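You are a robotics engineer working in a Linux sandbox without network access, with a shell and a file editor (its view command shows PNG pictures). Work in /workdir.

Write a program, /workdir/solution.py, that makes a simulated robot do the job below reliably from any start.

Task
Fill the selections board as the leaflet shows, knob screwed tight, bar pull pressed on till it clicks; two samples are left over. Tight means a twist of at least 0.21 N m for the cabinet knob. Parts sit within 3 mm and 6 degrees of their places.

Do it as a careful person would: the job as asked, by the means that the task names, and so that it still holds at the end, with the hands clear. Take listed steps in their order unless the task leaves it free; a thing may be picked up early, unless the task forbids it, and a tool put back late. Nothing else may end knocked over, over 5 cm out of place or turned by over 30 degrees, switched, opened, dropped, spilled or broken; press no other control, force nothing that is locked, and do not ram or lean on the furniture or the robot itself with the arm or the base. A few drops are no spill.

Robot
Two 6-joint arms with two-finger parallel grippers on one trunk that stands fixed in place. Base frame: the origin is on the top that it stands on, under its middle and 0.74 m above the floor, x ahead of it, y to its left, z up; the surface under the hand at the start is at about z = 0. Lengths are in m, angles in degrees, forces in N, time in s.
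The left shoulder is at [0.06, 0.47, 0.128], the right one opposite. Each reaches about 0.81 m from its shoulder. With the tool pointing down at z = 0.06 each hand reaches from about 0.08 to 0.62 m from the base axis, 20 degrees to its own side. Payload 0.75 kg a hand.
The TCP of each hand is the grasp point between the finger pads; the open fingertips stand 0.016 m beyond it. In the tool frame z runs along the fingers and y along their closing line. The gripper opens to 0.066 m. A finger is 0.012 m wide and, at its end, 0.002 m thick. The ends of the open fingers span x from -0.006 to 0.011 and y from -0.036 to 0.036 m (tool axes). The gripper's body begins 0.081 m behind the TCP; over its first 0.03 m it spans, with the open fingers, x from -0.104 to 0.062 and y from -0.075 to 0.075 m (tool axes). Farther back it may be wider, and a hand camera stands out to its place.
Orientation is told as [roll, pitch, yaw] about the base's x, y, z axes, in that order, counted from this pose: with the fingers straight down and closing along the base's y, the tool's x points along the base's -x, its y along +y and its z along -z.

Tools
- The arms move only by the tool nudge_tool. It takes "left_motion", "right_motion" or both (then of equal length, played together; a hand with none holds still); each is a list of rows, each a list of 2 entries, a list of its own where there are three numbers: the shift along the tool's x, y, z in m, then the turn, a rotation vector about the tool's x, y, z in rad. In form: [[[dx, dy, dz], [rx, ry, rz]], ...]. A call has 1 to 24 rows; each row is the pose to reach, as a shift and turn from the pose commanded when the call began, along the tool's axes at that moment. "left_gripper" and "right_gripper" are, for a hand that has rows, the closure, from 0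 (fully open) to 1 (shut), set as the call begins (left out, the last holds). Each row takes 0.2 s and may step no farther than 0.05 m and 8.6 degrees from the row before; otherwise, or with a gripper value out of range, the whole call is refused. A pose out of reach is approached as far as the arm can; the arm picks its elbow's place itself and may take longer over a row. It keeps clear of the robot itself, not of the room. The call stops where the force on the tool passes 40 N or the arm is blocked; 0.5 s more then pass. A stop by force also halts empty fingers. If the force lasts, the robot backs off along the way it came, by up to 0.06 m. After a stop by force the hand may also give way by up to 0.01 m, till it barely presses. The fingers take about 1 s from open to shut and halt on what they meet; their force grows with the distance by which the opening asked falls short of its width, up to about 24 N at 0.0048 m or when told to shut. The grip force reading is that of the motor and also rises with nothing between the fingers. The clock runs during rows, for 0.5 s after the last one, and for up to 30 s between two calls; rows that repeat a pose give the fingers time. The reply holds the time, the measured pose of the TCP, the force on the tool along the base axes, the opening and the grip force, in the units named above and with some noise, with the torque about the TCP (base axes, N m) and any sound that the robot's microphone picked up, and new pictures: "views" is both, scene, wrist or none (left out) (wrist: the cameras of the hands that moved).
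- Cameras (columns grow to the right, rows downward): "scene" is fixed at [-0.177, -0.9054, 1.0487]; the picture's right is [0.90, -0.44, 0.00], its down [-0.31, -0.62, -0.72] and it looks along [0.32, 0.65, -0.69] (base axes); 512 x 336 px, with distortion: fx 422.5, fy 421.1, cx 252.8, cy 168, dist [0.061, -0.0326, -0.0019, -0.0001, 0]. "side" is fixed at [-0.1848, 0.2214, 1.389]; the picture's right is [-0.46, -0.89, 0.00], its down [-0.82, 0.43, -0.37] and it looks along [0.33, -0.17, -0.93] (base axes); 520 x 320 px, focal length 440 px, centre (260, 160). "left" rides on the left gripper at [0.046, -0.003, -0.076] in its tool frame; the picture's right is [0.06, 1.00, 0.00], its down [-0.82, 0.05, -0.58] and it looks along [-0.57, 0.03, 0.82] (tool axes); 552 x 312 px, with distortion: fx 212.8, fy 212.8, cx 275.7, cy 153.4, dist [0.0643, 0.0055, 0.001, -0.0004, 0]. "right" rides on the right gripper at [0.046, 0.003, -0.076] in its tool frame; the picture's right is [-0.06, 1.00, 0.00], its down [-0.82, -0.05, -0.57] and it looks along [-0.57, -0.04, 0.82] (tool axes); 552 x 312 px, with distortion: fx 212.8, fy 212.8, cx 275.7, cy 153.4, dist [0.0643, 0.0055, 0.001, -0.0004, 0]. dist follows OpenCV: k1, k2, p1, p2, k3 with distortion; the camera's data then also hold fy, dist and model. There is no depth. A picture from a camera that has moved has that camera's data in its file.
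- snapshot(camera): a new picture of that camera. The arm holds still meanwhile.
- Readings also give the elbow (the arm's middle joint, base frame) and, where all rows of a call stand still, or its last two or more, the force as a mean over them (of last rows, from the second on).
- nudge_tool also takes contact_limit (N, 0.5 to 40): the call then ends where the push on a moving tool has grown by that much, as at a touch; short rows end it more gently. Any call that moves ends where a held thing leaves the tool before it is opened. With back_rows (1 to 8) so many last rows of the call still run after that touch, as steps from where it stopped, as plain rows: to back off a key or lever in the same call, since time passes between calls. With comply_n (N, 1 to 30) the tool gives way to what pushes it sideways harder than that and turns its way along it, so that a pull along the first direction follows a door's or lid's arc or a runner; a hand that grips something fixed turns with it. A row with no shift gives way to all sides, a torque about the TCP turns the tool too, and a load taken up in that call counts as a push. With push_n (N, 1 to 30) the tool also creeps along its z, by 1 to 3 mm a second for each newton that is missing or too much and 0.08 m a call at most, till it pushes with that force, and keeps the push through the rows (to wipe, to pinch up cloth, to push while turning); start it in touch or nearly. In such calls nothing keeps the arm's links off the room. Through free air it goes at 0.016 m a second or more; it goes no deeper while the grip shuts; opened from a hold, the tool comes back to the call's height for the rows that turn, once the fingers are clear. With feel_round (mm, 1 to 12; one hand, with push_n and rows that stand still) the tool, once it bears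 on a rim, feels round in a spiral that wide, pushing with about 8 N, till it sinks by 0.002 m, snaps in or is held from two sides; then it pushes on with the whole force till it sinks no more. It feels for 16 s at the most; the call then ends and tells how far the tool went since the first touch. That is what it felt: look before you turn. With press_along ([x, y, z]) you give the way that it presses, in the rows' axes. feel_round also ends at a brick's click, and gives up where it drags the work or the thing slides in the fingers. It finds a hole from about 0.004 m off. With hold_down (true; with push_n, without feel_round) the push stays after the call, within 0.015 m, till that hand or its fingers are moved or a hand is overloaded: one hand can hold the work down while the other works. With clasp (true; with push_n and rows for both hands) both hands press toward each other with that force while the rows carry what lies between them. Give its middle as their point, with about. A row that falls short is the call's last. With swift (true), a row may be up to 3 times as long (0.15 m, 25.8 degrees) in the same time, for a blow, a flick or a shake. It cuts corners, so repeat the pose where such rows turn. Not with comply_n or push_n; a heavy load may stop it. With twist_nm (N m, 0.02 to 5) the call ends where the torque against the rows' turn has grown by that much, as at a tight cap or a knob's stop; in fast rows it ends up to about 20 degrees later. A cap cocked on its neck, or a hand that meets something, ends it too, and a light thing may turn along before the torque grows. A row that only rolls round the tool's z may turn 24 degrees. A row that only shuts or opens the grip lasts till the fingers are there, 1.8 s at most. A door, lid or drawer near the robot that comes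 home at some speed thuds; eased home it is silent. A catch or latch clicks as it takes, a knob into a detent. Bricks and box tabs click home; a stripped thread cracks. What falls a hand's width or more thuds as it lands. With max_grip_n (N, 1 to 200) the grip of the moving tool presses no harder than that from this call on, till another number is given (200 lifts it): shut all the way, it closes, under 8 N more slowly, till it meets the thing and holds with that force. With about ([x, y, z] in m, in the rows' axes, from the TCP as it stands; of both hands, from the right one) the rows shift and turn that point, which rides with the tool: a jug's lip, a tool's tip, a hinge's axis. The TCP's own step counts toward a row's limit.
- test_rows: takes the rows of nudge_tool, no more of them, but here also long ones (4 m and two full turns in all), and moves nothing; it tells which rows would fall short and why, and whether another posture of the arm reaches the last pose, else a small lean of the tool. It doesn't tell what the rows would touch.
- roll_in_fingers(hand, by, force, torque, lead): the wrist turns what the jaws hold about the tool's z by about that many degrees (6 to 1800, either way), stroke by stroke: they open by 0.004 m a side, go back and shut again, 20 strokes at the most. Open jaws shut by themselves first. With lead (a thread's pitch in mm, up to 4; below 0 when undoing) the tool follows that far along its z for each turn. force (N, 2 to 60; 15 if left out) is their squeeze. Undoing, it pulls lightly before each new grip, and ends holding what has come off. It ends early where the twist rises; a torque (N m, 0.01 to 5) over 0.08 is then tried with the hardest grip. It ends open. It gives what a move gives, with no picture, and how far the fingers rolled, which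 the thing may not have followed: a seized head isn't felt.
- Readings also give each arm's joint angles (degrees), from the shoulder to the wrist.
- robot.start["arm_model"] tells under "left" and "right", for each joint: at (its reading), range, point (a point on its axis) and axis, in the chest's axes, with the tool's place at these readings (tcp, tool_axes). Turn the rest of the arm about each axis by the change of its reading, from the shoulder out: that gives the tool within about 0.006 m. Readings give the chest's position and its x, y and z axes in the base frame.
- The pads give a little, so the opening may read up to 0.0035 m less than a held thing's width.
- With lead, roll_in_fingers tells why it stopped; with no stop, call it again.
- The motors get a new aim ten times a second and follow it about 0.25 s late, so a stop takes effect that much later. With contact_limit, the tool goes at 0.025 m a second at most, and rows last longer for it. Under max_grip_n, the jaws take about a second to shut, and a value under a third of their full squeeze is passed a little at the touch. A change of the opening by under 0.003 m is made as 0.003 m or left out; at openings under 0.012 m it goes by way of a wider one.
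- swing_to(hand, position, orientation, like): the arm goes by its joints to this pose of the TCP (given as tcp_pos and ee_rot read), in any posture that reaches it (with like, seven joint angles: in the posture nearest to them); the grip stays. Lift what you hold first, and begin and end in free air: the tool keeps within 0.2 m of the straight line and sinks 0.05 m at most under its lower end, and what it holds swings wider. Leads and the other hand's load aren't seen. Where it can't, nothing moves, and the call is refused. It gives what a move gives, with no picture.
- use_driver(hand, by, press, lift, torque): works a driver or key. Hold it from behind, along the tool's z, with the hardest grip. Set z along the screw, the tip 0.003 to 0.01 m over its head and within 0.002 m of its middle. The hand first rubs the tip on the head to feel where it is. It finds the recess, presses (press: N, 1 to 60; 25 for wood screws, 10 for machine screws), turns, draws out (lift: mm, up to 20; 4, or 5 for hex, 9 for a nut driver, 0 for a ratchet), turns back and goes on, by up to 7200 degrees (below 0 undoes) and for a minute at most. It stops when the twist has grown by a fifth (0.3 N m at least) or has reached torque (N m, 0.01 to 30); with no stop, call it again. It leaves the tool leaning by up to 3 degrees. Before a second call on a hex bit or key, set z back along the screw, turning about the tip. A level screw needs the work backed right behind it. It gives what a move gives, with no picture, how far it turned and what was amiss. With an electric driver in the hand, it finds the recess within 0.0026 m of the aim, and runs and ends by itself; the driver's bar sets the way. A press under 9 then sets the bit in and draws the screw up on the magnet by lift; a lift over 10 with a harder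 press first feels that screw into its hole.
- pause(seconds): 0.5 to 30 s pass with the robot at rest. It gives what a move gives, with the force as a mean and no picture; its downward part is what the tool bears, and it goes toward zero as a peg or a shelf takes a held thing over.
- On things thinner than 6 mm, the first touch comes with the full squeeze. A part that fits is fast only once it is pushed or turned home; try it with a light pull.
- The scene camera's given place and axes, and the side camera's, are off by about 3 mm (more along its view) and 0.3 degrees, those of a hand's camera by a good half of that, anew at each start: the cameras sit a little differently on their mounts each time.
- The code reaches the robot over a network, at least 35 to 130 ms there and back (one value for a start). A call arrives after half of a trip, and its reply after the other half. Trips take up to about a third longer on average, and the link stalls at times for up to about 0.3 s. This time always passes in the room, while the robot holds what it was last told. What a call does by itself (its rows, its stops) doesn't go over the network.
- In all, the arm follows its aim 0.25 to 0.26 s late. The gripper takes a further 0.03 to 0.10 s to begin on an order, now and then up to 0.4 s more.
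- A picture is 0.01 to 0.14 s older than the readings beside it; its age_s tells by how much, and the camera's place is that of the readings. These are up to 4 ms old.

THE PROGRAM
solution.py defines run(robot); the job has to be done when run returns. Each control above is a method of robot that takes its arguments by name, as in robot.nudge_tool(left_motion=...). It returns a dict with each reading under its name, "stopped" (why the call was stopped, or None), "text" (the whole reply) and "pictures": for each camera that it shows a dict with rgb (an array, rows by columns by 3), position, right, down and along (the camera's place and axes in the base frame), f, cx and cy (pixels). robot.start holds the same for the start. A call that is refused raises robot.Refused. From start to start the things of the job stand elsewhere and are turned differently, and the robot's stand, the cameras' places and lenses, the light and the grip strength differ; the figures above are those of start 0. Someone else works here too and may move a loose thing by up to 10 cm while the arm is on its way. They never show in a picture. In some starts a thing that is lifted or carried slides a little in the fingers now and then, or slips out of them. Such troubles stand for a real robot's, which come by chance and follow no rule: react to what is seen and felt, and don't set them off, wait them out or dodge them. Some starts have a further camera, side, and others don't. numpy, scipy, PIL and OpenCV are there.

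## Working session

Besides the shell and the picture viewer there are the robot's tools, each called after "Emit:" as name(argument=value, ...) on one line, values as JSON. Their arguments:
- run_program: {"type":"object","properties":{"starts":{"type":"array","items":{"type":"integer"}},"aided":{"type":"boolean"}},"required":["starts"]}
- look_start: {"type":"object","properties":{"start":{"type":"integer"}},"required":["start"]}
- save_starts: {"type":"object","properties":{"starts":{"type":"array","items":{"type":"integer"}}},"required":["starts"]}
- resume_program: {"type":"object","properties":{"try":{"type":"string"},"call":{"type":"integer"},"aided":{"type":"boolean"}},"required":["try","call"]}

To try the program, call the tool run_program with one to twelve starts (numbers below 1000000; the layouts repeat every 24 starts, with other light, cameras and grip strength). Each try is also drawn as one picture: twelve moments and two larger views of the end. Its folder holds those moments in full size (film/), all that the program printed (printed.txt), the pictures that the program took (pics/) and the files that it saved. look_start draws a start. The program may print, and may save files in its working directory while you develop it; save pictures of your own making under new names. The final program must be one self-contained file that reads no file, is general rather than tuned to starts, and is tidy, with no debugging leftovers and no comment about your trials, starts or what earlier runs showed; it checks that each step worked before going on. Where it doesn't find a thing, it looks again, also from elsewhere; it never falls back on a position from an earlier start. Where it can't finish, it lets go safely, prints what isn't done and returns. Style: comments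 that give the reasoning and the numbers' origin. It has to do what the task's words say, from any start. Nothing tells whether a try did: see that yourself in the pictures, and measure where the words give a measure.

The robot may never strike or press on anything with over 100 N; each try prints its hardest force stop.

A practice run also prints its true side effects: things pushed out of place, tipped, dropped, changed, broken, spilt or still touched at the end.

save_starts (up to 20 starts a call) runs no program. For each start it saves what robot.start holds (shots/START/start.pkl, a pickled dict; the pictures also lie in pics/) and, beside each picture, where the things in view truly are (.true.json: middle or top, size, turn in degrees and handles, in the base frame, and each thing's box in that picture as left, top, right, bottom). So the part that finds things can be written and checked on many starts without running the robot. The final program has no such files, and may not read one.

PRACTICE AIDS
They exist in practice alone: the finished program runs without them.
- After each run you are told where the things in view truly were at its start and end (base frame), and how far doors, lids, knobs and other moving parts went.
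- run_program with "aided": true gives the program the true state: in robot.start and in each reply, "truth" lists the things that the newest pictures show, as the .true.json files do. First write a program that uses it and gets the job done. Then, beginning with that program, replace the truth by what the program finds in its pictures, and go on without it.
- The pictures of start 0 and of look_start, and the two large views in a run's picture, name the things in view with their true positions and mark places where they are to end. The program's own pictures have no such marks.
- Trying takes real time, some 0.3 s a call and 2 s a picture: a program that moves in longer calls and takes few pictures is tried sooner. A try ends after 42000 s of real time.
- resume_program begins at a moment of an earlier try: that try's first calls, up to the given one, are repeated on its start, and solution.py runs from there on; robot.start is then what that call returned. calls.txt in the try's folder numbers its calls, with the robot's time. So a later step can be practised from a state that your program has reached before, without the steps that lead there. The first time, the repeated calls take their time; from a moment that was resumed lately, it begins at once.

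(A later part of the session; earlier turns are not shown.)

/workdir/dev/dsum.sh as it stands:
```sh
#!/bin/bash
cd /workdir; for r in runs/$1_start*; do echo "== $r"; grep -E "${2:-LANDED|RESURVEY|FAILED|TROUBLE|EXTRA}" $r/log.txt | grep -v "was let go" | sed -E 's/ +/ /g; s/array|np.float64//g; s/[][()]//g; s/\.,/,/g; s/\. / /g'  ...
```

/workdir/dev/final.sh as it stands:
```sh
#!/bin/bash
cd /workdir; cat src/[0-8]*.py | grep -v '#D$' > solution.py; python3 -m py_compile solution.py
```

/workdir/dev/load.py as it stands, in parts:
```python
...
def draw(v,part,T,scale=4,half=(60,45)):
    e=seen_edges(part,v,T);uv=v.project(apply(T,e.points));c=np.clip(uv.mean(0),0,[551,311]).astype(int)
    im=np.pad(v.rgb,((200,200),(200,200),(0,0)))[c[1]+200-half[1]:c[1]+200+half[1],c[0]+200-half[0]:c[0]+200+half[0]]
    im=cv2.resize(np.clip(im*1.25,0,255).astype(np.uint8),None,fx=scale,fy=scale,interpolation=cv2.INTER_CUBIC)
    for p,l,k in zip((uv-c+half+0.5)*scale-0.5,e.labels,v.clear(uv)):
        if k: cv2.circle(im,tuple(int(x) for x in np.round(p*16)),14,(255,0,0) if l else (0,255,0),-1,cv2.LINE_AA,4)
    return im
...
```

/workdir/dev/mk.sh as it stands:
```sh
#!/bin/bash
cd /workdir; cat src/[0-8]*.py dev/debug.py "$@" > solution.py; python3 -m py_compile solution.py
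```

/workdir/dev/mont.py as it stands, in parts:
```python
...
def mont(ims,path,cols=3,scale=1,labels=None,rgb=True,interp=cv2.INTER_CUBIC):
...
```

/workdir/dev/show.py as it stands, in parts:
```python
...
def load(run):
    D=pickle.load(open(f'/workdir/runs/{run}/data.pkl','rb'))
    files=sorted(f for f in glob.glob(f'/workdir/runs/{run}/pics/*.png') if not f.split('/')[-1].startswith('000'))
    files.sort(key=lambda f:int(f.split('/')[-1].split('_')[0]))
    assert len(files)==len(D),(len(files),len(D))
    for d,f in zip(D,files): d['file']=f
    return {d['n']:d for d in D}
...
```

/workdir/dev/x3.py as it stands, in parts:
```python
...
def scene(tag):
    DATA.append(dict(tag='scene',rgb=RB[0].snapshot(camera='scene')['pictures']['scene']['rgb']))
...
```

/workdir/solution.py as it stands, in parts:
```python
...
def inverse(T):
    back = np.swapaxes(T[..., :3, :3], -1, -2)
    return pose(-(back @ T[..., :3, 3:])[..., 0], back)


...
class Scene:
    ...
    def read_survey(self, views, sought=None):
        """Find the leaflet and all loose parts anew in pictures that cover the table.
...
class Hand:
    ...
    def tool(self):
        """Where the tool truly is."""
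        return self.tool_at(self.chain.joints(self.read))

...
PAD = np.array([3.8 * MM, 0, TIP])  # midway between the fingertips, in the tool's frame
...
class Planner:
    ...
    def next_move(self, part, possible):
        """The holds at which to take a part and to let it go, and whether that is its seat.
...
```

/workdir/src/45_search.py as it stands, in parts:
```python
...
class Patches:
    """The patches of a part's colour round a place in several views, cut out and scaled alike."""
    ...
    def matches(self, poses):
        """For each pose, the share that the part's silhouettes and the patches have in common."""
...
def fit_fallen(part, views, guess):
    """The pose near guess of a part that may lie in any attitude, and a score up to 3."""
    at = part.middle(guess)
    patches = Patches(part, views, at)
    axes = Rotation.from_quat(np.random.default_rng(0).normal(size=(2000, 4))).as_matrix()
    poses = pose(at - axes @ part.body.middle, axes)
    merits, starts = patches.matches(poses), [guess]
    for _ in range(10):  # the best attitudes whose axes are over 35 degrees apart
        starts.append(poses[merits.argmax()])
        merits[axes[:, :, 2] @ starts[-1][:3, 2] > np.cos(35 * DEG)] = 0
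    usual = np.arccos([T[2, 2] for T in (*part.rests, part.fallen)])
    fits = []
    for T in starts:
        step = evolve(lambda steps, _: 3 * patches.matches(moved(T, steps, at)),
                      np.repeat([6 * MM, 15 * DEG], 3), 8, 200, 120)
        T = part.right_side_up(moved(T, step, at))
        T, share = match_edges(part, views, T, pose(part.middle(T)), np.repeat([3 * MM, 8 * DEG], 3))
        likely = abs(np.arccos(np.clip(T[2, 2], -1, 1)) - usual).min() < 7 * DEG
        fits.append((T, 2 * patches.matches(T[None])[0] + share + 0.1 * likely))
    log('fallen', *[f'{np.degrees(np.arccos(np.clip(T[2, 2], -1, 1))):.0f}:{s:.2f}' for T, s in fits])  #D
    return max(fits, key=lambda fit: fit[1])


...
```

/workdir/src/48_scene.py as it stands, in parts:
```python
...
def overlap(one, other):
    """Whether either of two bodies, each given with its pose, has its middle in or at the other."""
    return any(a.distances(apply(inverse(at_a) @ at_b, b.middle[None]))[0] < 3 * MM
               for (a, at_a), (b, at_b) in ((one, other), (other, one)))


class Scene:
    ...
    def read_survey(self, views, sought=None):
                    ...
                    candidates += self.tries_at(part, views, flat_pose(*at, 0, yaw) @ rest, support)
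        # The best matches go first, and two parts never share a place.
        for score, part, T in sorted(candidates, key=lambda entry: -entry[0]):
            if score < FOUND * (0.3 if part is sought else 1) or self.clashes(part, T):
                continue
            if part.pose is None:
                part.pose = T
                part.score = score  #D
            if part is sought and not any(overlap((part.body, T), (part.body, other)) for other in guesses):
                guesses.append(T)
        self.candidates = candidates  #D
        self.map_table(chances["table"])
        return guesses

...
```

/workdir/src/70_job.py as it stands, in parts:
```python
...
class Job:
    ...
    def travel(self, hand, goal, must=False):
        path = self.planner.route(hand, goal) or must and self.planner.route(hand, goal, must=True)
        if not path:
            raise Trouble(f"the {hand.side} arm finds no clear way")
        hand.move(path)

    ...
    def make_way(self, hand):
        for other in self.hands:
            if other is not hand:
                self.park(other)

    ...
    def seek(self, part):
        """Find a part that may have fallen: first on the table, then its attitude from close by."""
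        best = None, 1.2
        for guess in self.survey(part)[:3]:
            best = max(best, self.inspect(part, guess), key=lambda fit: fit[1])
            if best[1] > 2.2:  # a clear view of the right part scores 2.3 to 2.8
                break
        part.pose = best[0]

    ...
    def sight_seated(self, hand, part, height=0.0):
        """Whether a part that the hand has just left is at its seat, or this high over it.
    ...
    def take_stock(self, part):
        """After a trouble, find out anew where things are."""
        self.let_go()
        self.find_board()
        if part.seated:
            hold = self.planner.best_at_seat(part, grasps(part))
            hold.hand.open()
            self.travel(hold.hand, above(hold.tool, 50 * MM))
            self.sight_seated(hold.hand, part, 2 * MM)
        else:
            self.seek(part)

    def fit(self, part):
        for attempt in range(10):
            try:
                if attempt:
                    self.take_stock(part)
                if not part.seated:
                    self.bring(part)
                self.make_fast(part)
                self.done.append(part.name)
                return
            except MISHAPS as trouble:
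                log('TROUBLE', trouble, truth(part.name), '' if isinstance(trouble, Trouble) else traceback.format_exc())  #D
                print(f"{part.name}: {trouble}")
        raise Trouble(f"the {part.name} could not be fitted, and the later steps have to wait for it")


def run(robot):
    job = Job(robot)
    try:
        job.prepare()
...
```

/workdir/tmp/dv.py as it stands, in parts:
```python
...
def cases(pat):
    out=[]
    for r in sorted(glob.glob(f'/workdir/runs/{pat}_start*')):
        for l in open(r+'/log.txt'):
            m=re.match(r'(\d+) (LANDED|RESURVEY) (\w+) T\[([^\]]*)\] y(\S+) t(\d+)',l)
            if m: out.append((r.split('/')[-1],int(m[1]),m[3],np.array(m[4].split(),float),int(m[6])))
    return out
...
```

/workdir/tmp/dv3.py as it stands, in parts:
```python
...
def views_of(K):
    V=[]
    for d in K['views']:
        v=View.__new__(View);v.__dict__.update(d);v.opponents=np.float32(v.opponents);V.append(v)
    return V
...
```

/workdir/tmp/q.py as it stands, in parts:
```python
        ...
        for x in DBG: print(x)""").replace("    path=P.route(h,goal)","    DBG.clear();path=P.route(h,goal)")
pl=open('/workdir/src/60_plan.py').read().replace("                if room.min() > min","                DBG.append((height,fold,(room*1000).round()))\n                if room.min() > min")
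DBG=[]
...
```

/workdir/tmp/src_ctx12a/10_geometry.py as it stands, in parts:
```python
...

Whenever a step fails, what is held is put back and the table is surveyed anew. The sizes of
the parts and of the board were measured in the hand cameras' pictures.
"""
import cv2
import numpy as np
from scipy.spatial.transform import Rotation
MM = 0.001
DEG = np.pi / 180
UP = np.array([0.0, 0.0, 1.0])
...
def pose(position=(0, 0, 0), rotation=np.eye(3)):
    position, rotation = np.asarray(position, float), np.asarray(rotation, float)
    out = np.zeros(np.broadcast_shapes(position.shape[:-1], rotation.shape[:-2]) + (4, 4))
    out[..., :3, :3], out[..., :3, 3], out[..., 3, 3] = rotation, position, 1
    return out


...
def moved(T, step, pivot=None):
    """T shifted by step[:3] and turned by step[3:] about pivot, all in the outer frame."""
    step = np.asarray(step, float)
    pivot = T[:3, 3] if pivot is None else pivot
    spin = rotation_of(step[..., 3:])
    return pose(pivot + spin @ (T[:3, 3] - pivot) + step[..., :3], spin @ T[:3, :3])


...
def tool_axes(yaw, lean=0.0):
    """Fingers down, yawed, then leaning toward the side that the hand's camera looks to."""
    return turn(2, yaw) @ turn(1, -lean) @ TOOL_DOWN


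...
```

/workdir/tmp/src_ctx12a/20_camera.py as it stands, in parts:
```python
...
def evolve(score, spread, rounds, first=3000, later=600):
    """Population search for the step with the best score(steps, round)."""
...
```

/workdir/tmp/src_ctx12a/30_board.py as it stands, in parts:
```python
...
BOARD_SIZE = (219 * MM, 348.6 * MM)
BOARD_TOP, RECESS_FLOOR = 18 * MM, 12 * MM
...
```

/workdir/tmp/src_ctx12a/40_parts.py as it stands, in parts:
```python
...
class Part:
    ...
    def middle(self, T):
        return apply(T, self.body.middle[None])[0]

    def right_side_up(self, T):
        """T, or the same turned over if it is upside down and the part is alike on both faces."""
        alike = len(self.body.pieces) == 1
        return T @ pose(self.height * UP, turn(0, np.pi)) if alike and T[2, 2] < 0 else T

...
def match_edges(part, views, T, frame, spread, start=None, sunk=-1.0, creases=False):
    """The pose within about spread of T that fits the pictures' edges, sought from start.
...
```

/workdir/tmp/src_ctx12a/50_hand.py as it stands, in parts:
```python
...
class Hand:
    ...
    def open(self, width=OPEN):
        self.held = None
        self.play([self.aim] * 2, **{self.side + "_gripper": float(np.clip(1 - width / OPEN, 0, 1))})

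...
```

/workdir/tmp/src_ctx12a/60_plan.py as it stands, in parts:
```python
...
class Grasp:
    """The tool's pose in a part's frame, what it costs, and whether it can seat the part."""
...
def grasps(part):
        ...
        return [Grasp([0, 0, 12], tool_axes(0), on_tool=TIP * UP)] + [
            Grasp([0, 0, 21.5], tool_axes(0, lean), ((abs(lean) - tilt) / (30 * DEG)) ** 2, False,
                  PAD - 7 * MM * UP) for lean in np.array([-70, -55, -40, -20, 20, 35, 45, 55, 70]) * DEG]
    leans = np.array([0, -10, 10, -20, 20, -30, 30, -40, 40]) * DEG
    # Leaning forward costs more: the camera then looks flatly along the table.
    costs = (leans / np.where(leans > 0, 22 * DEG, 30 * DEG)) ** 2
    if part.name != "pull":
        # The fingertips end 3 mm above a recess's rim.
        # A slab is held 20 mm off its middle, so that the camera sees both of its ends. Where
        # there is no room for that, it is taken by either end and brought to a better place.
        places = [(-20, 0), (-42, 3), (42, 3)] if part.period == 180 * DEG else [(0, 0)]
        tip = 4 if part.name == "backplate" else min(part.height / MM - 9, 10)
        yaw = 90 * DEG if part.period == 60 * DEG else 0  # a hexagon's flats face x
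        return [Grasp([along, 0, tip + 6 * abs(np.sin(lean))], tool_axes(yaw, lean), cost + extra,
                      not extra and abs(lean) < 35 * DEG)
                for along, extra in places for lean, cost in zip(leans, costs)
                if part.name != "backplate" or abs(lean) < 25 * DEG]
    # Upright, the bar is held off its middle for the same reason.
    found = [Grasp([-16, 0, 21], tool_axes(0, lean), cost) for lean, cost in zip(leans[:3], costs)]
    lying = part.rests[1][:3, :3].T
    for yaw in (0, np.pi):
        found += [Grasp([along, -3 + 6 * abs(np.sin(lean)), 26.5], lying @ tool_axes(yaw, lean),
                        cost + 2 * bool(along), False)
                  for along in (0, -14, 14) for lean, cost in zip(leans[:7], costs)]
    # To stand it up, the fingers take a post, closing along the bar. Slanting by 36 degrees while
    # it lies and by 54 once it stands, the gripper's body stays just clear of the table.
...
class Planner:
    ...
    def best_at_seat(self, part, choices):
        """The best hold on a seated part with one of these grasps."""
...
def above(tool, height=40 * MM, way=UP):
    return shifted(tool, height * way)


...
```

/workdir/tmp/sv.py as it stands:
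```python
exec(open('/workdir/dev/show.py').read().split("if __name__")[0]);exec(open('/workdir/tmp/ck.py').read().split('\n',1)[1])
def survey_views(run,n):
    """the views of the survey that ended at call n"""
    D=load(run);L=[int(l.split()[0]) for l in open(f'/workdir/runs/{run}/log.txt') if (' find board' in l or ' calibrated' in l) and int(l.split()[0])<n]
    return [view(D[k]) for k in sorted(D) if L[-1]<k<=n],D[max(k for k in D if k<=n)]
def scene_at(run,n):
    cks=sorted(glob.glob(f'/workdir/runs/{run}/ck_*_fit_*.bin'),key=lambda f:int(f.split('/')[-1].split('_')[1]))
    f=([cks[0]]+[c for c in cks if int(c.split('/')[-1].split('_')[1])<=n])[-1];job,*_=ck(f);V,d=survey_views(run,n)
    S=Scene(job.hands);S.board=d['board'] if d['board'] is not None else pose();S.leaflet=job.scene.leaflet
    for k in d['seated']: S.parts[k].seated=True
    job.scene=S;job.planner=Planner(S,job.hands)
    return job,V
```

```bash
cd /workdir && cat tmp/crop.py; sed -n 1,60p dev/show.py; grep -nE "fallen|inspected" runs/051_start201/log.txt | sed -E 's/ +/ /g; s/array|np.float64//g; s/[][()]//g' | cut -c1-150 | sed -n '3,12p;27,42p'
```

```text
exec(open('/workdir/dev/show.py').read().split("if __name__")[0])
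ims=[];labs=[]
for arg in sys.argv[1:]:
    run,ns=arg.split(':');D=load(run)
    for n in map(int,ns.split(',')):
        d=D[min(D,key=lambda k:abs(k-n))];v=view(d);name,T=d['fits'][-1]
        ims.append(draw(v,PARTS[name],T,2,(100,75)));labs.append(f'{run[-3:]} {n}')
mont(ims,'/workdir/tmp/a.png',4,labels=labs)
exec(open('/workdir/dev/load.py').read())
from PIL import Image
PARTS=make_parts()
def load(run):
    D=pickle.load(open(f'/workdir/runs/{run}/data.pkl','rb'))
    files=sorted(f for f in glob.glob(f'/workdir/runs/{run}/pics/*.png') if not f.split('/')[-1].startswith('000'))
    files.sort(key=lambda f:int(f.split('/')[-1].split('_')[0]))
    assert len(files)==len(D),(len(files),len(D))
    for d,f in zip(D,files): d['file']=f
    return {d['n']:d for d in D}
def view(d):
    d['rgb']=np.array(Image.open(d['file']).convert('RGB'));v=view_of(d);v.tool=d['tool']
    if d['table'] is not None: read_colours(v,d['table'])
    return v
def overlay(d,scale=2,board=False):
    v=view(d);im=cv2.resize(np.clip(v.rgb*1.3,0,255).astype(np.uint8),None,fx=scale,fy=scale,interpolation=cv2.INTER_CUBIC)
    for name,T in d.get('fits',[]):
        e=seen_edges(PARTS[name],v,T);uv=v.project(apply(T,e.points))
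        for p,l,k in zip((uv+0.5)*scale-0.5,e.labels,v.clear(uv)):
            if k: cv2.circle(im,tuple(int(x) for x in np.round(p*16)),14,(255,0,0) if l else (0,255,0),-1,cv2.LINE_AA,4)
    return im
if __name__=='__main__':
    D=load(sys.argv[1]);ns=[int(a) for a in sys.argv[2:]]
    ns=[min(D,key=lambda k:abs(k-n)) for n in ns]
    mont([overlay(D[n],2 if len(ns)<=4 else 1) for n in ns],'/workdir/tmp/a.png',2 if len(ns)<=4 else 3,labels=ns)
73:325 fallen 12:1.80 22:1.55 44:1.49 19:1.64 46:1.49 10:1.77 46:1.48 22:1.63 10:1.81 12:1.79 23:1.49
74:325 inspected walnut left 3  0.9 -4.1 -5.8 19.1 -1.2 -0.7 1.81 False
88:418 fallen 18:1.80 20:1.65 19:1.65 19:1.72 28:1.61 36:1.58 18:1.75 19:1.83 43:1.49 19:1.64 13:1.69
89:418 inspected walnut left 3 -0.4 4.2 1.2 19.4 0.1 0.1 1.83 False
94:495 fallen 11:1.78 22:1.69 24:1.56 19:1.68 29:1.60 34:1.56 20:1.83 17:1.50 44:1.42 20:1.62 18:1.75
95:495 inspected walnut left 3  -0.3 4. 1.3 0.1 -30.9 177.3 1.83 False
96:508 fallen 3:0.56 48:0.47 46:0.50 43:0.48 2:0.56 48:0.47 7:0.56 39:0.42 50:0.61 15:0.44 47:0.48
97:508 inspected walnut right 3  5.3 -19.2 4.6 -9.9 -49.2 3.8 0.61 False
102:585 fallen 11:1.83 18:1.75 19:1.75 19:1.74 31:1.59 10:1.75 36:1.59 72:1.41 35:1.61 66:1.38 19:1.70
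103:585 inspected walnut left 3 -1. 2.9 3.8 11.1 0.2 0.  1.83 False
326:1250 fallen 14:2.32 14:2.32 14:2.33 89:1.84 90:1.94 91:1.93 91:1.86 14:2.33 88:1.98 14:2.33 90:1.86
327:1250 inspected orange left 3  -0.1 0.3 -0.2 15.2 -0.4 -58.  2.33 False
378:1377 fallen 0:2.77 4:2.72 0:2.76 1:2.76 0:2.74 33:2.27 93:2.22 91:2.22 1:2.75 4:2.74 70:2.16
379:1377 inspected green right 3  0.7 -0.5 -1.9 -0. -0.1 -2.2 2.77 False
426:1509 fallen 4:2.70 4:2.68 4:2.68 67:2.18 31:2.12 67:2.16 32:2.07 77:2.20 84:2.31 4:2.69 4:2.69
427:1509 inspected blue right 3 -0.3 -0.4 -2.2 -0.2 -4.1 8.2 2.7 False
479:1643 fallen 15:1.93 85:1.96 81:1.87 82:1.88 85:1.98 36:1.92 36:1.91 24:1.88 27:1.82 46:1.96 46:1.93
480:1643 inspected yellow right 3  6.7 -7. 8.5 83.6 -82.5 -132.1 1.98 False
491:1730 fallen 41:1.89 13:2.03 85:2.04 26:1.87 84:2.01 38:1.96 37:1.94 84:1.98 84:2.01 59:1.85 15:1.98
492:1730 inspected yellow right 3  6.3 -9.6 8.6 98.9 -63.6 -135.5 2.04 False
500:1815 fallen 35:1.91 79:1.86 76:1.85 85:2.03 84:2.00 43:1.93 37:1.93 25:1.83 57:1.83 29:1.87 59:1.77
501:1815 inspected yellow right 3  6.9 -7.5 8.7 -86.9 -32.3 40.1 2.03 False
514:1905 fallen 37:1.86 89:1.98 82:1.84 88:1.95 81:1.91 36:1.89 37:1.92 30:1.87 28:1.88 82:1.81 84:1.89
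515:1905 inspected yellow right 3  6.7 -8.4 8.9 -42.3 -79.8 -38.8 1.98 False
526:1993 fallen 35:1.98 26:1.87 86:2.05 83:2.04 14:1.97 36:1.95 32:1.98 79:1.87 84:1.94 79:1.87 12:1.99
527:1993 inspected yellow right 3  5.5 -9.9 8.4 89.9 -67.3 -130.4 2.05 False
```

```bash
cd /workdir && python3 - <<'E'
exec(open('/workdir/dev/show.py').read().split("if __name__")[0])
D=load('051_start201')
print([k for k in D if 'near' in D[k] and (k<420 or 1600<k<1650)])
E
python3 tmp/crop.py 051_start201:319,322,325,418,1637,1640,1643,1730
```

```text
[184, 187, 191, 318, 322, 325, 411, 415, 418, 1637, 1640, 1643]
```

View /workdir/tmp/a.png

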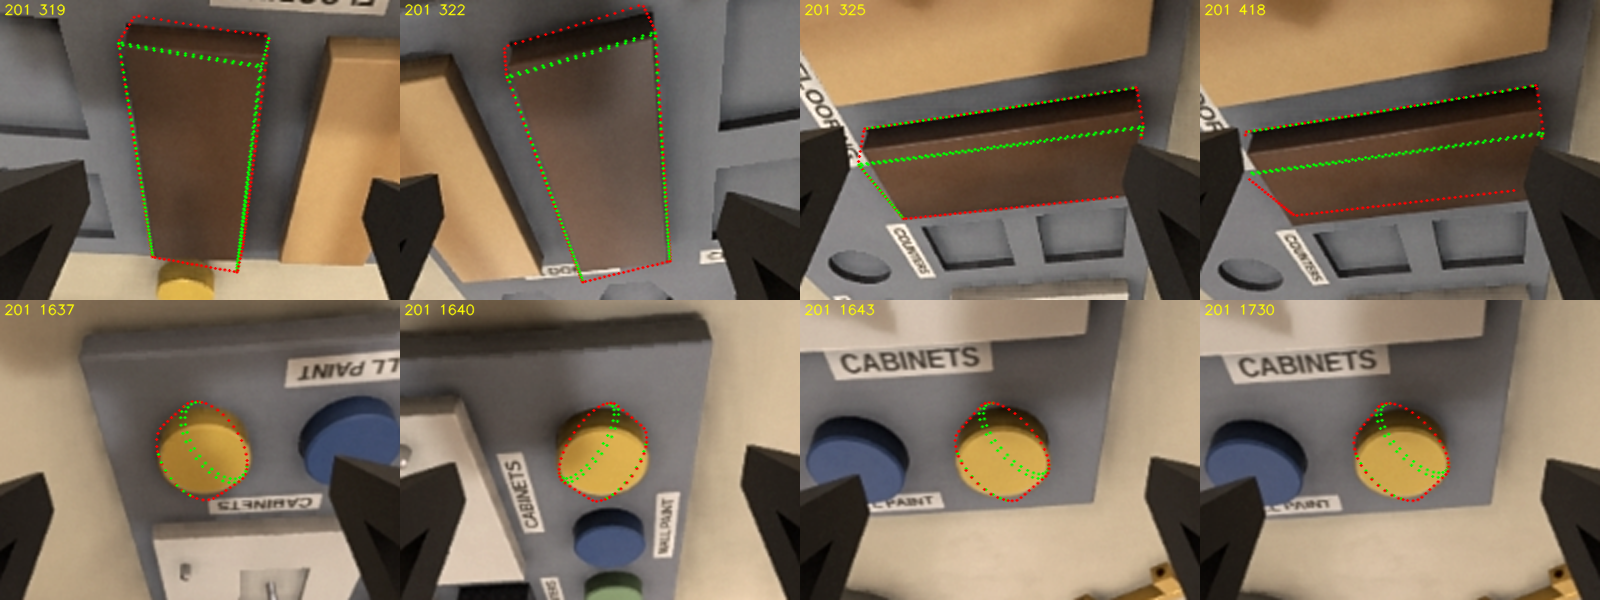

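```bash
cd /workdir && sed -i '2a def log(*a,**k): pass' tmp/iv.py && time python3 tmp/iv.py on
```

```text
051 201 325 walnut [40. 68. 22.] t0 s2.14 | 11.0 9 | 2.3 10 | 0.8 0
051 201 418 walnut [39. 71. 22.] t0 s2.15 | 0.8 0 | 0.6 19 | 0.8 0
051 201 495 walnut [39. 71. 22.] t0 s2.15 | 0.9 0 | 0.3 20 | 1.0 0
051 201 585 walnut [39. 71. 22.] t0 s2.18 | 1.1 0 | 3.0 11 | 0.9 0
051 201 692 walnut [38. 76. 22.] t0 s2.08 | 0.6 0 | 2.5 9 | 0.9 0
051 201 1643 yellow [ -69. -125.   21.] t0 s2.25 | 1.2 3 | 1.4 85 | 0.3 0
051 201 1730 yellow [ -68. -125.   21.] t0 s2.30 | 1.1 11 | 1.7 85 | 0.7 0
051 201 1815 yellow [ -68. -125.   21.] t0 s2.28 | 1.1 5 | 1.6 85 | 0.8 0
051 201 1905 yellow [ -69. -125.   21.] t0 s2.29 | 1.1 5 | 1.6 89 | 0.3 0
051 201 1993 yellow [ -69. -125.   21.] t0 s2.32 | 1.6 13 | 1.5 86 | 0.4 0
051 201 2082 yellow [ -70. -125.   21.] t0 s2.29 | 1.3 4 | 0.9 13 | 0.5 0
051 202 704 walnut [47. 85. 28.] t0 s2.02 | 0.8 1 | 3.4 12 | 1.7 3
051 205 1308 orange [-68.  68.  21.] t0 s2.13 | 0.1 1 | 1.8 19 | 0.6 1
051 205 1405 orange [-68.  68.  21.] t0 s2.16 | 0.4 0 | 2.1 19 | 0.6 1
051 205 1495 orange [-68.  68.  21.] t0 s2.14 | 1.0 1 | 1.6 13 | 0.6 1
051 206 969 orange [-68.  68.  21.] t0 s2.29 | 0.8 1 | 0.8 16 | 0.6 1
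051 206 1733 knob [   2. -128.   45.] t180 s1.80 | 12.0 145 | 12.2 148 | 2.4 7
051 207 880 orange [ 32. -55.  39.] t0 s2.08 | 1.2 1 | 0.7 24 | 4.9 32
051 207 984 orange [ 31. -55.  39.] t0 s2.09 | 1.0 0 | 0.8 8 | 5.3 30
051 208 1323 blue [-68. -72.  21.] t0 s2.64 | 1.4 2 | 1.8 14 | 0.3 1
051 208 1565 blue [-68. -72.  21.] t0 s2.62 | 1.1 3 | 2.2 11 | 0.4 0
survey 9 bad of 48
old 21 bad of 48
new 2 bad of 48
real	0m35.963s
user	1m10.428s
sys	0m0.515s
```

```bash
cd /workdir && cat > tmp/iv2.py <<'E'
exec(open('/workdir/tmp/iv.py').read().split("if __name__=='__main__':\n    C=")[0])
def log(*a,**k): print(*a)
ims=[]
for case in [c for c in cases(sys.argv[1]) if c[1]==int(sys.argv[2])]:
    V,d=views_of(case);p=PARTS[case[3]];T,s=fit_fallen(p,V,d['near'],d['board']);P=Patches(p,V,p.middle(d['near']),d['board'])
    print('guess',P.matches(d['near'][None]),match_edges(p,V,d['near'],pose(p.middle(d['near'])),np.repeat([3*MM,8*DEG],3))[1],'found',P.matches(T[None]),s)
    for v,(_,corner,pitch,cut) in zip(V,P.cuts):
        ims+=[draw(v,p,T,3,(50,50)),cv2.resize(np.uint8(255*np.dstack([cut[:,0].reshape(80,80)]*2+[cut[:,1].reshape(80,80)])),(300,300))]
mont(ims,'/workdir/tmp/a.png',6)
E
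python3 tmp/iv2.py 051 880
```

```text
fallen 24:2.02 32:2.06 21:2.04 33:2.07 32:2.08 24:2.08 37:2.04 78:1.93 27:2.04 84:1.98 32:2.03
guess [0.78] 0.9257425742574258 found [0.8] 2.07960752144408
```

View /workdir/tmp/a.png

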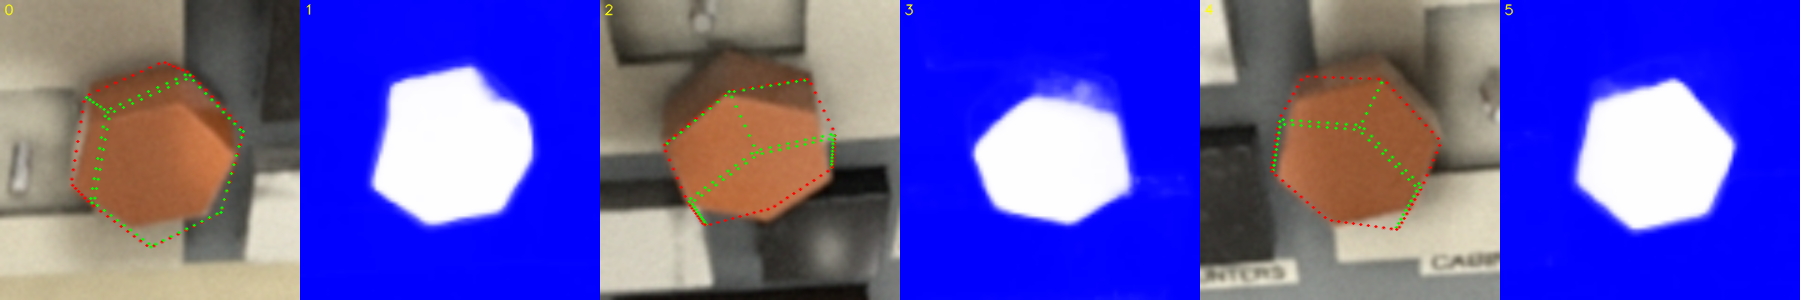

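```bash
cd /workdir && python3 - <<'E'
p='src/45_search.py';s=open(p).read()
old=s[s.index("    merits, starts = patches.matches(poses), [guess]"):s.index("        T, share = match_edges(part, views, T, pose(part.middle(T)), np.repeat([3 * MM, 8 * DEG], 3))")]
new='''    merits, starts = patches.matches(poses), [guess]
    for _ in range(10):  # the best attitudes whose axes are over 35 degrees apart
        starts.append(poses[merits.argmax()])
        merits[axes[:, :, 2] @ starts[-1][:3, 2] > np.cos(35 * DEG)] = 0

    def polished(T):
        step = evolve(lambda steps, _: 3 * patches.matches(moved(T, steps, at)),
                      np.repeat([6 * MM, 15 * DEG], 3), 8, 200, 120)
        return part.right_side_up(moved(T, step, at))

    usual = np.arccos([T[2, 2] for T in (*part.rests, part.fallen)])
    fits = []
    for T in [guess, *map(polished, starts)]:  # sides in shade can lead the patches away from a good guess
'''
s=s.replace(old,new)
s=s.replace('''        sunk = (abs(local[..., :2]) < np.array(BOARD_SIZE) / 2 - 5 * MM).all(axis=-1)
        return points + (sunk * np.clip(BOARD_TOP - local[..., 2], 0, BOARD_TOP - RECESS_FLOOR))[..., None] * UP
''','''        inside = (abs(local[..., :2]) < np.array(BOARD_SIZE) / 2 - 5 * MM).all(axis=-1, keepdims=True)
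        return points + inside * np.clip(BOARD_TOP - local[..., 2:], 0, BOARD_TOP - RECESS_FLOOR) * UP
''')
open(p,'w').write(s)

p='src/70_job.py';s=open(p).read()
old=s[s.index("        if part.seated:\n            hold = self.planner.best_at_seat(part, grasps(part))"):s.index("    def fit(self, part):")]
new='''        if not part.seated:
            self.seek(part)
            # A part that has dropped right into its seat can stay there.
            seat = self.scene.board @ self.scene.seat(part)
            if part.pose is None or np.linalg.norm(part.middle(part.pose) - part.middle(seat)) > 2.5 * MM:
                return
        hold = self.planner.best_at_seat(part, grasps(part))
        self.make_way(hold.hand)
        hold.hand.open()
        self.travel(hold.hand, above(hold.tool, 50 * MM))
        # A knob or pull that is yet to be made fast stands 4 mm high, or anything less.
        part.seated |= self.sight_seated(hold.hand, part, 2 * MM * part.seated)

'''
s=s.replace(old,new)
s=s.replace("if best[1] > 2.2:  # a clear view of the right part scores 2.3 to 2.8","if best[1] > 2.1:  # the right part scores up to 2.8, and about 2.2 in a recess")
open(p,'w').write(s)

p='src/60_plan.py';s=open(p).read()
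old=s[s.index("        # A slab is held 20 mm off its middle"):s.index("    # Upright, the bar is held off")]
new='''        # A slab is held 20 mm off its middle, so that the camera sees both of its ends. Where there
        # is no room for that, it is taken by either end or higher up, and brought to a better place.
        slab = part.period == 180 * DEG
        places = [(-20, 0, 0), (-42, 0, 3), (42, 0, 3), (0, 4.5, 6)] if slab else [(0, 0, 0)]
        tip = 4 if part.name == "backplate" else min(part.height / MM - 9, 10)
        yaw = 90 * DEG if part.period == 60 * DEG else 0  # a hexagon's flats face x
        return [Grasp([along, 0, tip + higher + 6 * abs(np.sin(lean))], tool_axes(yaw, lean), cost + extra,
                      not extra and abs(lean) < 35 * DEG)
                for along, higher, extra in places for lean, cost in zip(leans, costs)
                if not higher and part.name != "backplate" or abs(lean) < 25 * DEG]
'''
s=s.replace(old,new);open(p,'w').write(s)
E
time python3 tmp/iv.py; PAT=050 python3 tmp/iv.py; cat tmp/ck.py; grep -E "plan walnut|refused walnut|take walnut|put walnut|inspected walnut" runs/051_start202/log.txt | sed -E 's/ +/ /g' | cut -c1-120; grep -B8 -A1 "out of the left" runs/051_start205/log.txt | sed -E 's/ +/ /g' | cut -c1-170 | head -24
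```

```text
051 201 325 walnut [40. 68. 22.] t0 s2.14 | 11.0 9 | 2.3 10 | 0.8 0
051 201 418 walnut [39. 71. 22.] t0 s2.15 | 0.8 0 | 0.6 19 | 0.8 0
051 201 495 walnut [39. 71. 22.] t0 s2.15 | 0.9 0 | 0.3 20 | 1.0 0
051 201 585 walnut [39. 71. 22.] t0 s2.18 | 1.1 0 | 3.0 11 | 0.9 0
051 201 692 walnut [38. 76. 22.] t0 s2.08 | 0.6 0 | 2.5 9 | 0.9 0
051 201 1643 yellow [ -69. -125.   21.] t0 s2.25 | 1.2 3 | 1.4 85 | 0.3 0
051 201 1730 yellow [ -68. -125.   21.] t0 s2.30 | 1.1 11 | 1.7 85 | 0.7 0
051 201 1815 yellow [ -68. -125.   21.] t0 s2.30 | 1.1 5 | 1.6 85 | 0.8 1
051 201 1905 yellow [ -69. -125.   21.] t0 s2.29 | 1.1 5 | 1.6 89 | 0.3 0
051 201 1993 yellow [ -69. -125.   21.] t0 s2.32 | 1.6 13 | 1.5 86 | 0.4 0
051 201 2082 yellow [ -70. -125.   21.] t0 s2.31 | 1.3 4 | 0.9 13 | 0.5 0
051 202 704 walnut [47. 85. 28.] t0 s2.09 | 0.8 1 | 3.4 12 | 1.0 0
051 205 1308 orange [-68.  68.  21.] t0 s2.13 | 0.1 1 | 1.8 19 | 0.6 1
051 205 1405 orange [-68.  68.  21.] t0 s2.16 | 0.4 0 | 2.1 19 | 0.6 1
051 205 1495 orange [-68.  68.  21.] t0 s2.14 | 1.0 1 | 1.6 13 | 0.6 1
051 205 2800 knob [ -56. -310.   15.] t180 s2.09 | 230.2 104 | 233.8 39 | 233.7 39
051 206 333 walnut [ 48. 209.  10.] t0 s1.97 | 1.3 0 | 3.9 7 | 0.6 0
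051 206 475 marble [-270.  277.   10.] t0 s2.44 | 3.2 0 | 5.4 27 | 1.4 0
051 206 969 orange [-68.  68.  21.] t0 s2.29 | 0.8 1 | 0.8 16 | 0.6 1
051 206 1247 blue [ -69. -247.    9.] t0 s2.62 | 1.8 0 | 0.8 6 | 0.6 0
051 206 1733 knob [   2. -128.   45.] t180 s1.80 | 12.0 145 | 12.2 148 | 2.4 7
051 206 1864 knob [-264. -153.   15.] t180 s2.07 | 305.0 121 | 308.5 114 | 308.5 115
051 206 2077 knob [-220. -226.   15.] t180 s2.16 | 284.9 108 | 287.9 37 | 290.8 160
051 207 471 marble [-135.  117.   99.] t1 s2.31 | 113.7 1 | 114.7 0 | 114.7 0
051 207 880 orange [ 32. -55.  39.] t0 s2.57 | 1.2 1 | 0.7 24 | 0.6 0
051 207 984 orange [ 31. -55.  39.] t0 s2.52 | 1.0 0 | 0.8 8 | 0.6 1
051 208 1323 blue [-68. -72.  21.] t0 s2.64 | 1.4 2 | 1.8 14 | 0.3 1
051 208 1565 blue [-68. -72.  21.] t0 s2.62 | 1.1 3 | 2.2 11 | 0.4 0
survey 28 bad of 126
old 27 bad of 126
new 4 bad of 126
050 200 185 backplate [ -50. -241.  118.] t1 s2.72 | 135.7 1 | 136.1 0 | 136.1 0
050 203 505 knob [-178.   89.   15.] t180 s2.12 | 283.7 124 | 285.1 41 | 285.3 41
survey 9 bad of 26
old 2 bad of 26
new 2 bad of 26
exec(open('/workdir/dev/load.py').read())
import io,zlib
class FakeRobot:
    class Refused(Exception): pass
    def test_rows(s,**k): return dict(text='every row is in reach')
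class Un(pickle.Unpickler):
    def persistent_load(s,i): return FakeRobot() if i=='robot' else globals()[i]
def log(*a,**k): pass
def ck(f):
    job,things,n,tr,b0=Un(io.BytesIO(zlib.decompress(open(f,'rb').read()))).load()
    return job,things,tr,b0
242 plan walnut left 1.6 lean 0 0 open [64. 64.] True [ 38. 16. 107. -1. 55. 25. 56. 32. 78. -1. 69. 61.]
252 take walnut left [ 0.2 0.9 0.9 -0.2 0.1 -0. ] 4
339 inspected walnut left 3 [ 0.3 0.9 0.5 2.2 -0.4 0.1] 2.16 False
352 inspected walnut right 3 [-15.6 -26.2 11.4 -43.4 -35.7 -67. ] 0.57 False
363 inspected walnut right 3 [ 2.2 -23.1 6.7 28. -44. -17. ] 0.67 False
445 inspected walnut left 3 [-0.1 0.6 0.6 1.7 -0.4 0.1] 2.18 False
523 inspected walnut left 3 [ 0.1 0.4 0.6 1.7 -0.3 -0.2] 2.16 False
537 inspected walnut right 3 [ -11.6 -21.3 6.4 13.9 -75.3 -129.6] 0.57 False
549 inspected walnut right 3 [ -0.2 -19.8 6.4 43.7 -51.8 -163.9] 0.61 False
627 inspected walnut left 3 [ 0. 0.8 1. 1.6 -0.4 0. ] 2.17 False
704 inspected walnut left 3 [ 0.2 2.9 3.1 12.9 -0.4 0.2] 1.89 False
717 inspected walnut right 3 [ -4.8 -14.9 -10.2 0.6 -6.2 1.4] 0.75 False
722 plan walnut left 2.8 lean -12 0 open [64. 64.] True [57. 37. 69. -7. 83. 63. 56. 32. 78. -1. 69. 61.]
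731 take walnut left [-1. -0.4 0.5 -0.1 0.1 -0.1] 4
122 find board [ 0.2 -0.1 0.3 0. 0. -0. ] 0.9618055555555556
181 survey [204.6 7.3 -0.8] oak:[ 82. 202. 4.]1.6 walnut:[102. 236. 0.]1.3 ash:[ 55. 310. 1.]1.6 marble:[-144. 326. 2.]1.8 granite:[-166. 246. 1.]1.5 teal:[ 115. -379. 1.
194 fallen 15:2.26 36:2.70 35:2.70 36:2.70 10:2.18 5:2.41 36:2.70 36:2.70 14:2.06 35:2.69 6:2.38
194 inspected oak left 3 [ 0.3 4.3 9. 36. -2.2 -0.3] 2.7 False
194 LANDED oak T[ 82. 201. 20.] y86.0 t35 | seen (array([ 82., 200., 21.]), 36, np.float64(1.55))
196 plan oak left 34.5 lean 37 10 open [54. 64.] False [ 45. 54. 47. -20. 111. -136. 13. 3. 128. -12. 42. 51.]
200 lead [ 0.3 1.2 -3.5 0.9 -0.2 0.4] [ 0.08 -0.37 0.06 -0.21 -0.12 0.01]
201 loose oak [ 1.5 -0.3 0.5 -0. -0. 0. ] 1.37
201 TROUBLE a pose is out of the left arm's reach T[ 82. 201. 20.] y86.0 t35 
210 find board [0. 0.1 0.1 0. 0. 0. ] 0.9639794168096055
269 survey [205.1 6.6 -0.9] oak:[ 83. 201. 1.]1.5 walnut:MISSING ash:[ 54. 310. 2.]1.5 marble:[-144. 327. 2.]1.8 granite:[-166. 246. 0.]1.6 teal:[ 116. -379. -1.]1.7 oran
282 fallen 35:2.69 35:2.68 35:2.69 36:2.69 12:2.20 7:2.26 36:2.70 35:2.69 6:2.23 35:2.69 13:2.24
282 inspected oak left 3 [-1.1 5.1 11.8 35.6 -2.1 -0.2] 2.7 False
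282 RESURVEY oak T[ 82. 201. 20.] y86.0 t35 | seen (array([ 82., 200., 21.]), 36, np.float64(1.49))
284 plan oak left 33.1 lean 37 10 open [54. 64.] False [ 45. 54. 47. -20. 111. -137. 13. 3. 128. -12. 42. 51.]
287 TROUBLE a pose is out of the left arm's reach T[ 82. 201. 20.] y86.0 t35 
296 find board [-0.1 -0.1 0. 0. 0. -0. ] 0.9639794168096055
real	1m41.405s
user	3m18.857s
sys	0m1.345s
```

```bash
cd /workdir && grep -hE "inspected knob.*True" runs/051_start20*/log.txt | sed -E 's/ +/ /g' | cut -c1-100; cat > tmp/sh.py <<'E'
exec(open('/workdir/tmp/sv.py').read())
def mmd(d): d=np.array(d,float);return np.r_[d[:3]*1000,d[3:]/DEG].round(1)
job,V=scene_at('051_start202',435);S=job.scene;p=S.parts['walnut'];G=S.read_survey(V,p);print(len(G),p.middle(p.pose)*1000)
t0=time.time();a,b,final=job.planner.next_move(p,lambda h:True);print(a.hand.side,a.cost,a.opening,final,(inverse(a.pose)@a.tool@np.r_[PAD,1])[:3]*1000,b.pose[:3,3]*1000,time.time()-t0)
E
python3 tmp/sh.py; dev/final.sh; awk 'length>110{print FILENAME": "FNR}' solution.py; cat tmp/p.py | head -30
```

```text
2800 inspected knob right 3 [ -21.2 1.4 9.3 -4.5 -121.2 -35.9] 2.09 True
1743 inspected knob right 3 [-20.3 2.3 8.5 -85.4 110.2 -94.5] 1.67 True
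1753 inspected knob right 3 [ -7. 1.9 -1.3 3.6 -143.7 96.4] 1.01 True
1864 inspected knob right 3 [ -4.6 0.4 -10.5 88.8 -117. 86.4] 2.1 True
2077 inspected knob right 3 [ -18.4 3.1 7.8 -11.5 -123.2 -34.6] 2.04 True
2094 inspected knob right 3 [ 1.1 2.6 -3.1 34.3 0.1 7.9] 1.62 True
2104 inspected knob right 3 [ 10.1 -0.9 -6.4 117.3 -24.3 -77.9] 1.02 True
1 [47.04 84.42 27.47]
left 17.0172250672967 0.064 False [ 0.   0.  14.5] [-204.  256.    0.] 1.0410609245300293
exec(open('/workdir/dev/layouts.py').read().split("if __name__")[0])
class FakeRobot:
    class Refused(Exception): pass
    def __init__(s,st): s.start=st
    def test_rows(s,**k): return dict(text='every row is in reach')
ORDER=list(RECESSES)+['backplate','knob','pull']
def lean_of(T): return np.degrees(np.arccos(-T[2,2]))*np.sign(-T[2,0]+1e-9)
def goto(P,h,goal):
    path=P.route(h,goal)
    if path is None: print('   NO ROUTE');m=-1
    else: m=P.last_room[2:-2].min() if len(P.last_room)>4 else 0.04
    h.command=h.chain.forward(h.joints_for(goal));return m
import os;THR=float(os.environ.get("THR",3))
for n in [int(a) for a in sys.argv[1:]] or range(24):
    S,B,st,T=scene_of(n);rb=FakeRobot(st);H=[Hand(rb,s) for s in('left','right')]
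    for h in H: h.base_guess=pose(-B);h.command=pose([0.34,np.sign(h.chain.shoulder[1])*0.42,0.25],TOOL_DOWN)
    P=Planner(S,H);out=[];t0=time.time()
    for name in ORDER:
        p=S.parts[name]
        for leg in range(4):
            try: a,b,final=P.next_move(p,lambda h:True)
            except Trouble as e: out.append(f'\n  !!! {e}\n');break
            h=a.hand;h.width=a.opening;m1=goto(P,h,above(a.tool,way=a.way));h.held=p;h.grip=inverse(a.grasp.tool);m2=goto(P,h,above(b.tool,way=b.way));h.held=None
            if a.cost>THR or not final or min(m1,m2)<0.012: out.append(f"{name}:{h.side[0]} c{a.cost:.1f} l{lean_of(a.tool):.0f} o{(a.opening-p.width)*500:.0f}"+('' if final else f' ->{(b.pose[:2,3]*1000).round()}')+(f' room{m1*1000:.0f},{m2*1000:.0f}' if min(m1,m2)<0.012 else ''))
            r=np.linalg.norm(a.tool[:2,3]-h.shoulder[:2])
            if r<0.2: out.append(f"[{name} r{r*1000:.0f} way{a.way[:2].round(2)} cl{clearance(a.tool[None],finger_points(a.opening),S.robot)[0]*1000:.0f} part{clearance(a.pose[None],p.body.points,S.robot)[0]*1000:.0f} m{h.reaches(a.tool)/DEG:.0f}]")
            p.pose=b.pose
            if final: break
        p.seated=True
    print(n,round(time.time()-t0),'; '.join(out),flush=True)
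```

```bash
cd /workdir && python3 - <<'E'
p='src/48_scene.py';s=open(p).read()
old='''            if part is sought and not any(overlap((part.body, T), (part.body, other)) for other in guesses):
                guesses.append(T)
'''
new='''            if part is sought and all(np.linalg.norm(part.middle(T) - part.middle(guess)) > 35 * MM
                                      for guess in guesses):
                guesses.append(T)
'''
assert old in s
open(p,'w').write(s.replace(old,new))
p='src/10_geometry.py';s=open(p).read()
old=s[s.index("Whenever a step fails"):s.index('"""\nimport cv2')]
new='''Whenever a step fails, what is held is put back and the table is surveyed anew. A part that has
slipped is then looked at from close by, and tipped back if it lies on its edge or head. The
sizes of the parts and of the board were measured in the hand cameras' pictures.
'''
open(p,'w').write(s.replace(old,new))
E
dev/final.sh; (THR=9 python3 tmp/p.py $(seq 0 11) > tmp/new_a.txt &  THR=9 python3 tmp/p.py $(seq 12 23) > tmp/new_b.txt; wait); cat tmp/new_a.txt tmp/new_b.txt | sed -E 's/\[[a-z]+ r[^]]*\][^]]*\]//g; s/ +/ /g' | cut -c1-200
```

```text
0 11 ; ; pull:r c5.4 l-36 o9 ->[ 132. -320.]
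1 10 ; ; ; pull:r c5.4 l-36 o9 ->[ 204. -344.]
2 10 ; teal:r c4.8 l0 o9 ->[-180. -32.]; ; pull:r c5.4 l-36 o9 ->[ 156. -464.]
3 11 ; ; pull:r c5.5 l-36 o9 ->[ 132. -320.]
4 11 ; pull:r c5.4 l-36 o9 ->[ 132. -320.]
5 14 pull:r c10.7 l-10 o9 ->[ 60. -384.]; ; pull:r c5.4 l-36 o9 ->[ 132. -320.]
6 12 ; ; ; ; pull:r c5.5 l-36 o9 ->[ 132. -320.]
7 12 ; knob:r c7.0 l20 o9 ->[ 108. -272.]; pull:r c5.6 l-36 o9 ->[ 132. -320.]
8 11 ; pull:r c5.4 l-36 o9 ->[ 84. -296.]
9 10 ; ; pull:r c5.4 l-36 o9 ->[ 156. -296.]
10 11 ; ; pull:r c8.4 l-36 o9 ->[ 132. -320.]
11 11 ; ; pull:r c5.4 l-36 o9 ->[ 132. -320.]; 
12 12 pull:r c9.2 l0 o9 ->[ 100. -282.]; pull:r c5.4 l-36 o9 ->[ 108. -296.]
13 10 ; ; ; pull:r c5.4 l-36 o9 ->[ 156. -416.]
14 11 ; ; pull:r c5.4 l-36 o9 ->[ 84. -296.]
15 12 ; teal:r c5.5 l-10 o9 ->[-156. -32.]; pull:r c5.5 l-36 o9 ->[ 180. -368.]; 
16 12 ; pull:r c5.4 l-36 o9 ->[ 132. -344.]
17 13 ; teal:r c6.0 l-10 o9 ->[-180. -128.]; ; ; pull:r c9.1 l0 o9 ->[-211. -224.]; pull:r c5.4 l-36 o9 ->[ 108. -296.]
18 14 teal:r c5.5 l-10 o9 ->[-156. -32.]; ; ; pull:r c9.1 l0 o9 ->[ 148. -306.]; pull:r c5.4 l-36 o9 ->[ 156. -320.]
19 14 ; pull:r c9.2 l0 o9 ->[ 84. -408.]; pull:r c5.4 l-36 o9 ->[ 108. -296.]
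20 11 ; pull:r c5.4 l-36 o9 ->[ 108. -368.]
21 11 ; ; ; pull:r c5.4 l-36 o9 ->[ 156. -320.]
22 13 ; ; ; pull:r c9.1 l0 o9 ->[ 132. -408.]; pull:r c5.4 l-36 o9 ->[ 132. -296.]
23 10 ; ; ; pull:r c5.7 l-36 o9 ->[ 132. -320.]
```

```bash
cd /workdir && rm -rf tmp/src_ctx12c && cp -r src tmp/src_ctx12c && dev/final.sh && cp solution.py tmp/clean_ctx12c.py && dev/mk.sh tmp/drop.py
```

```text
(no output)
```

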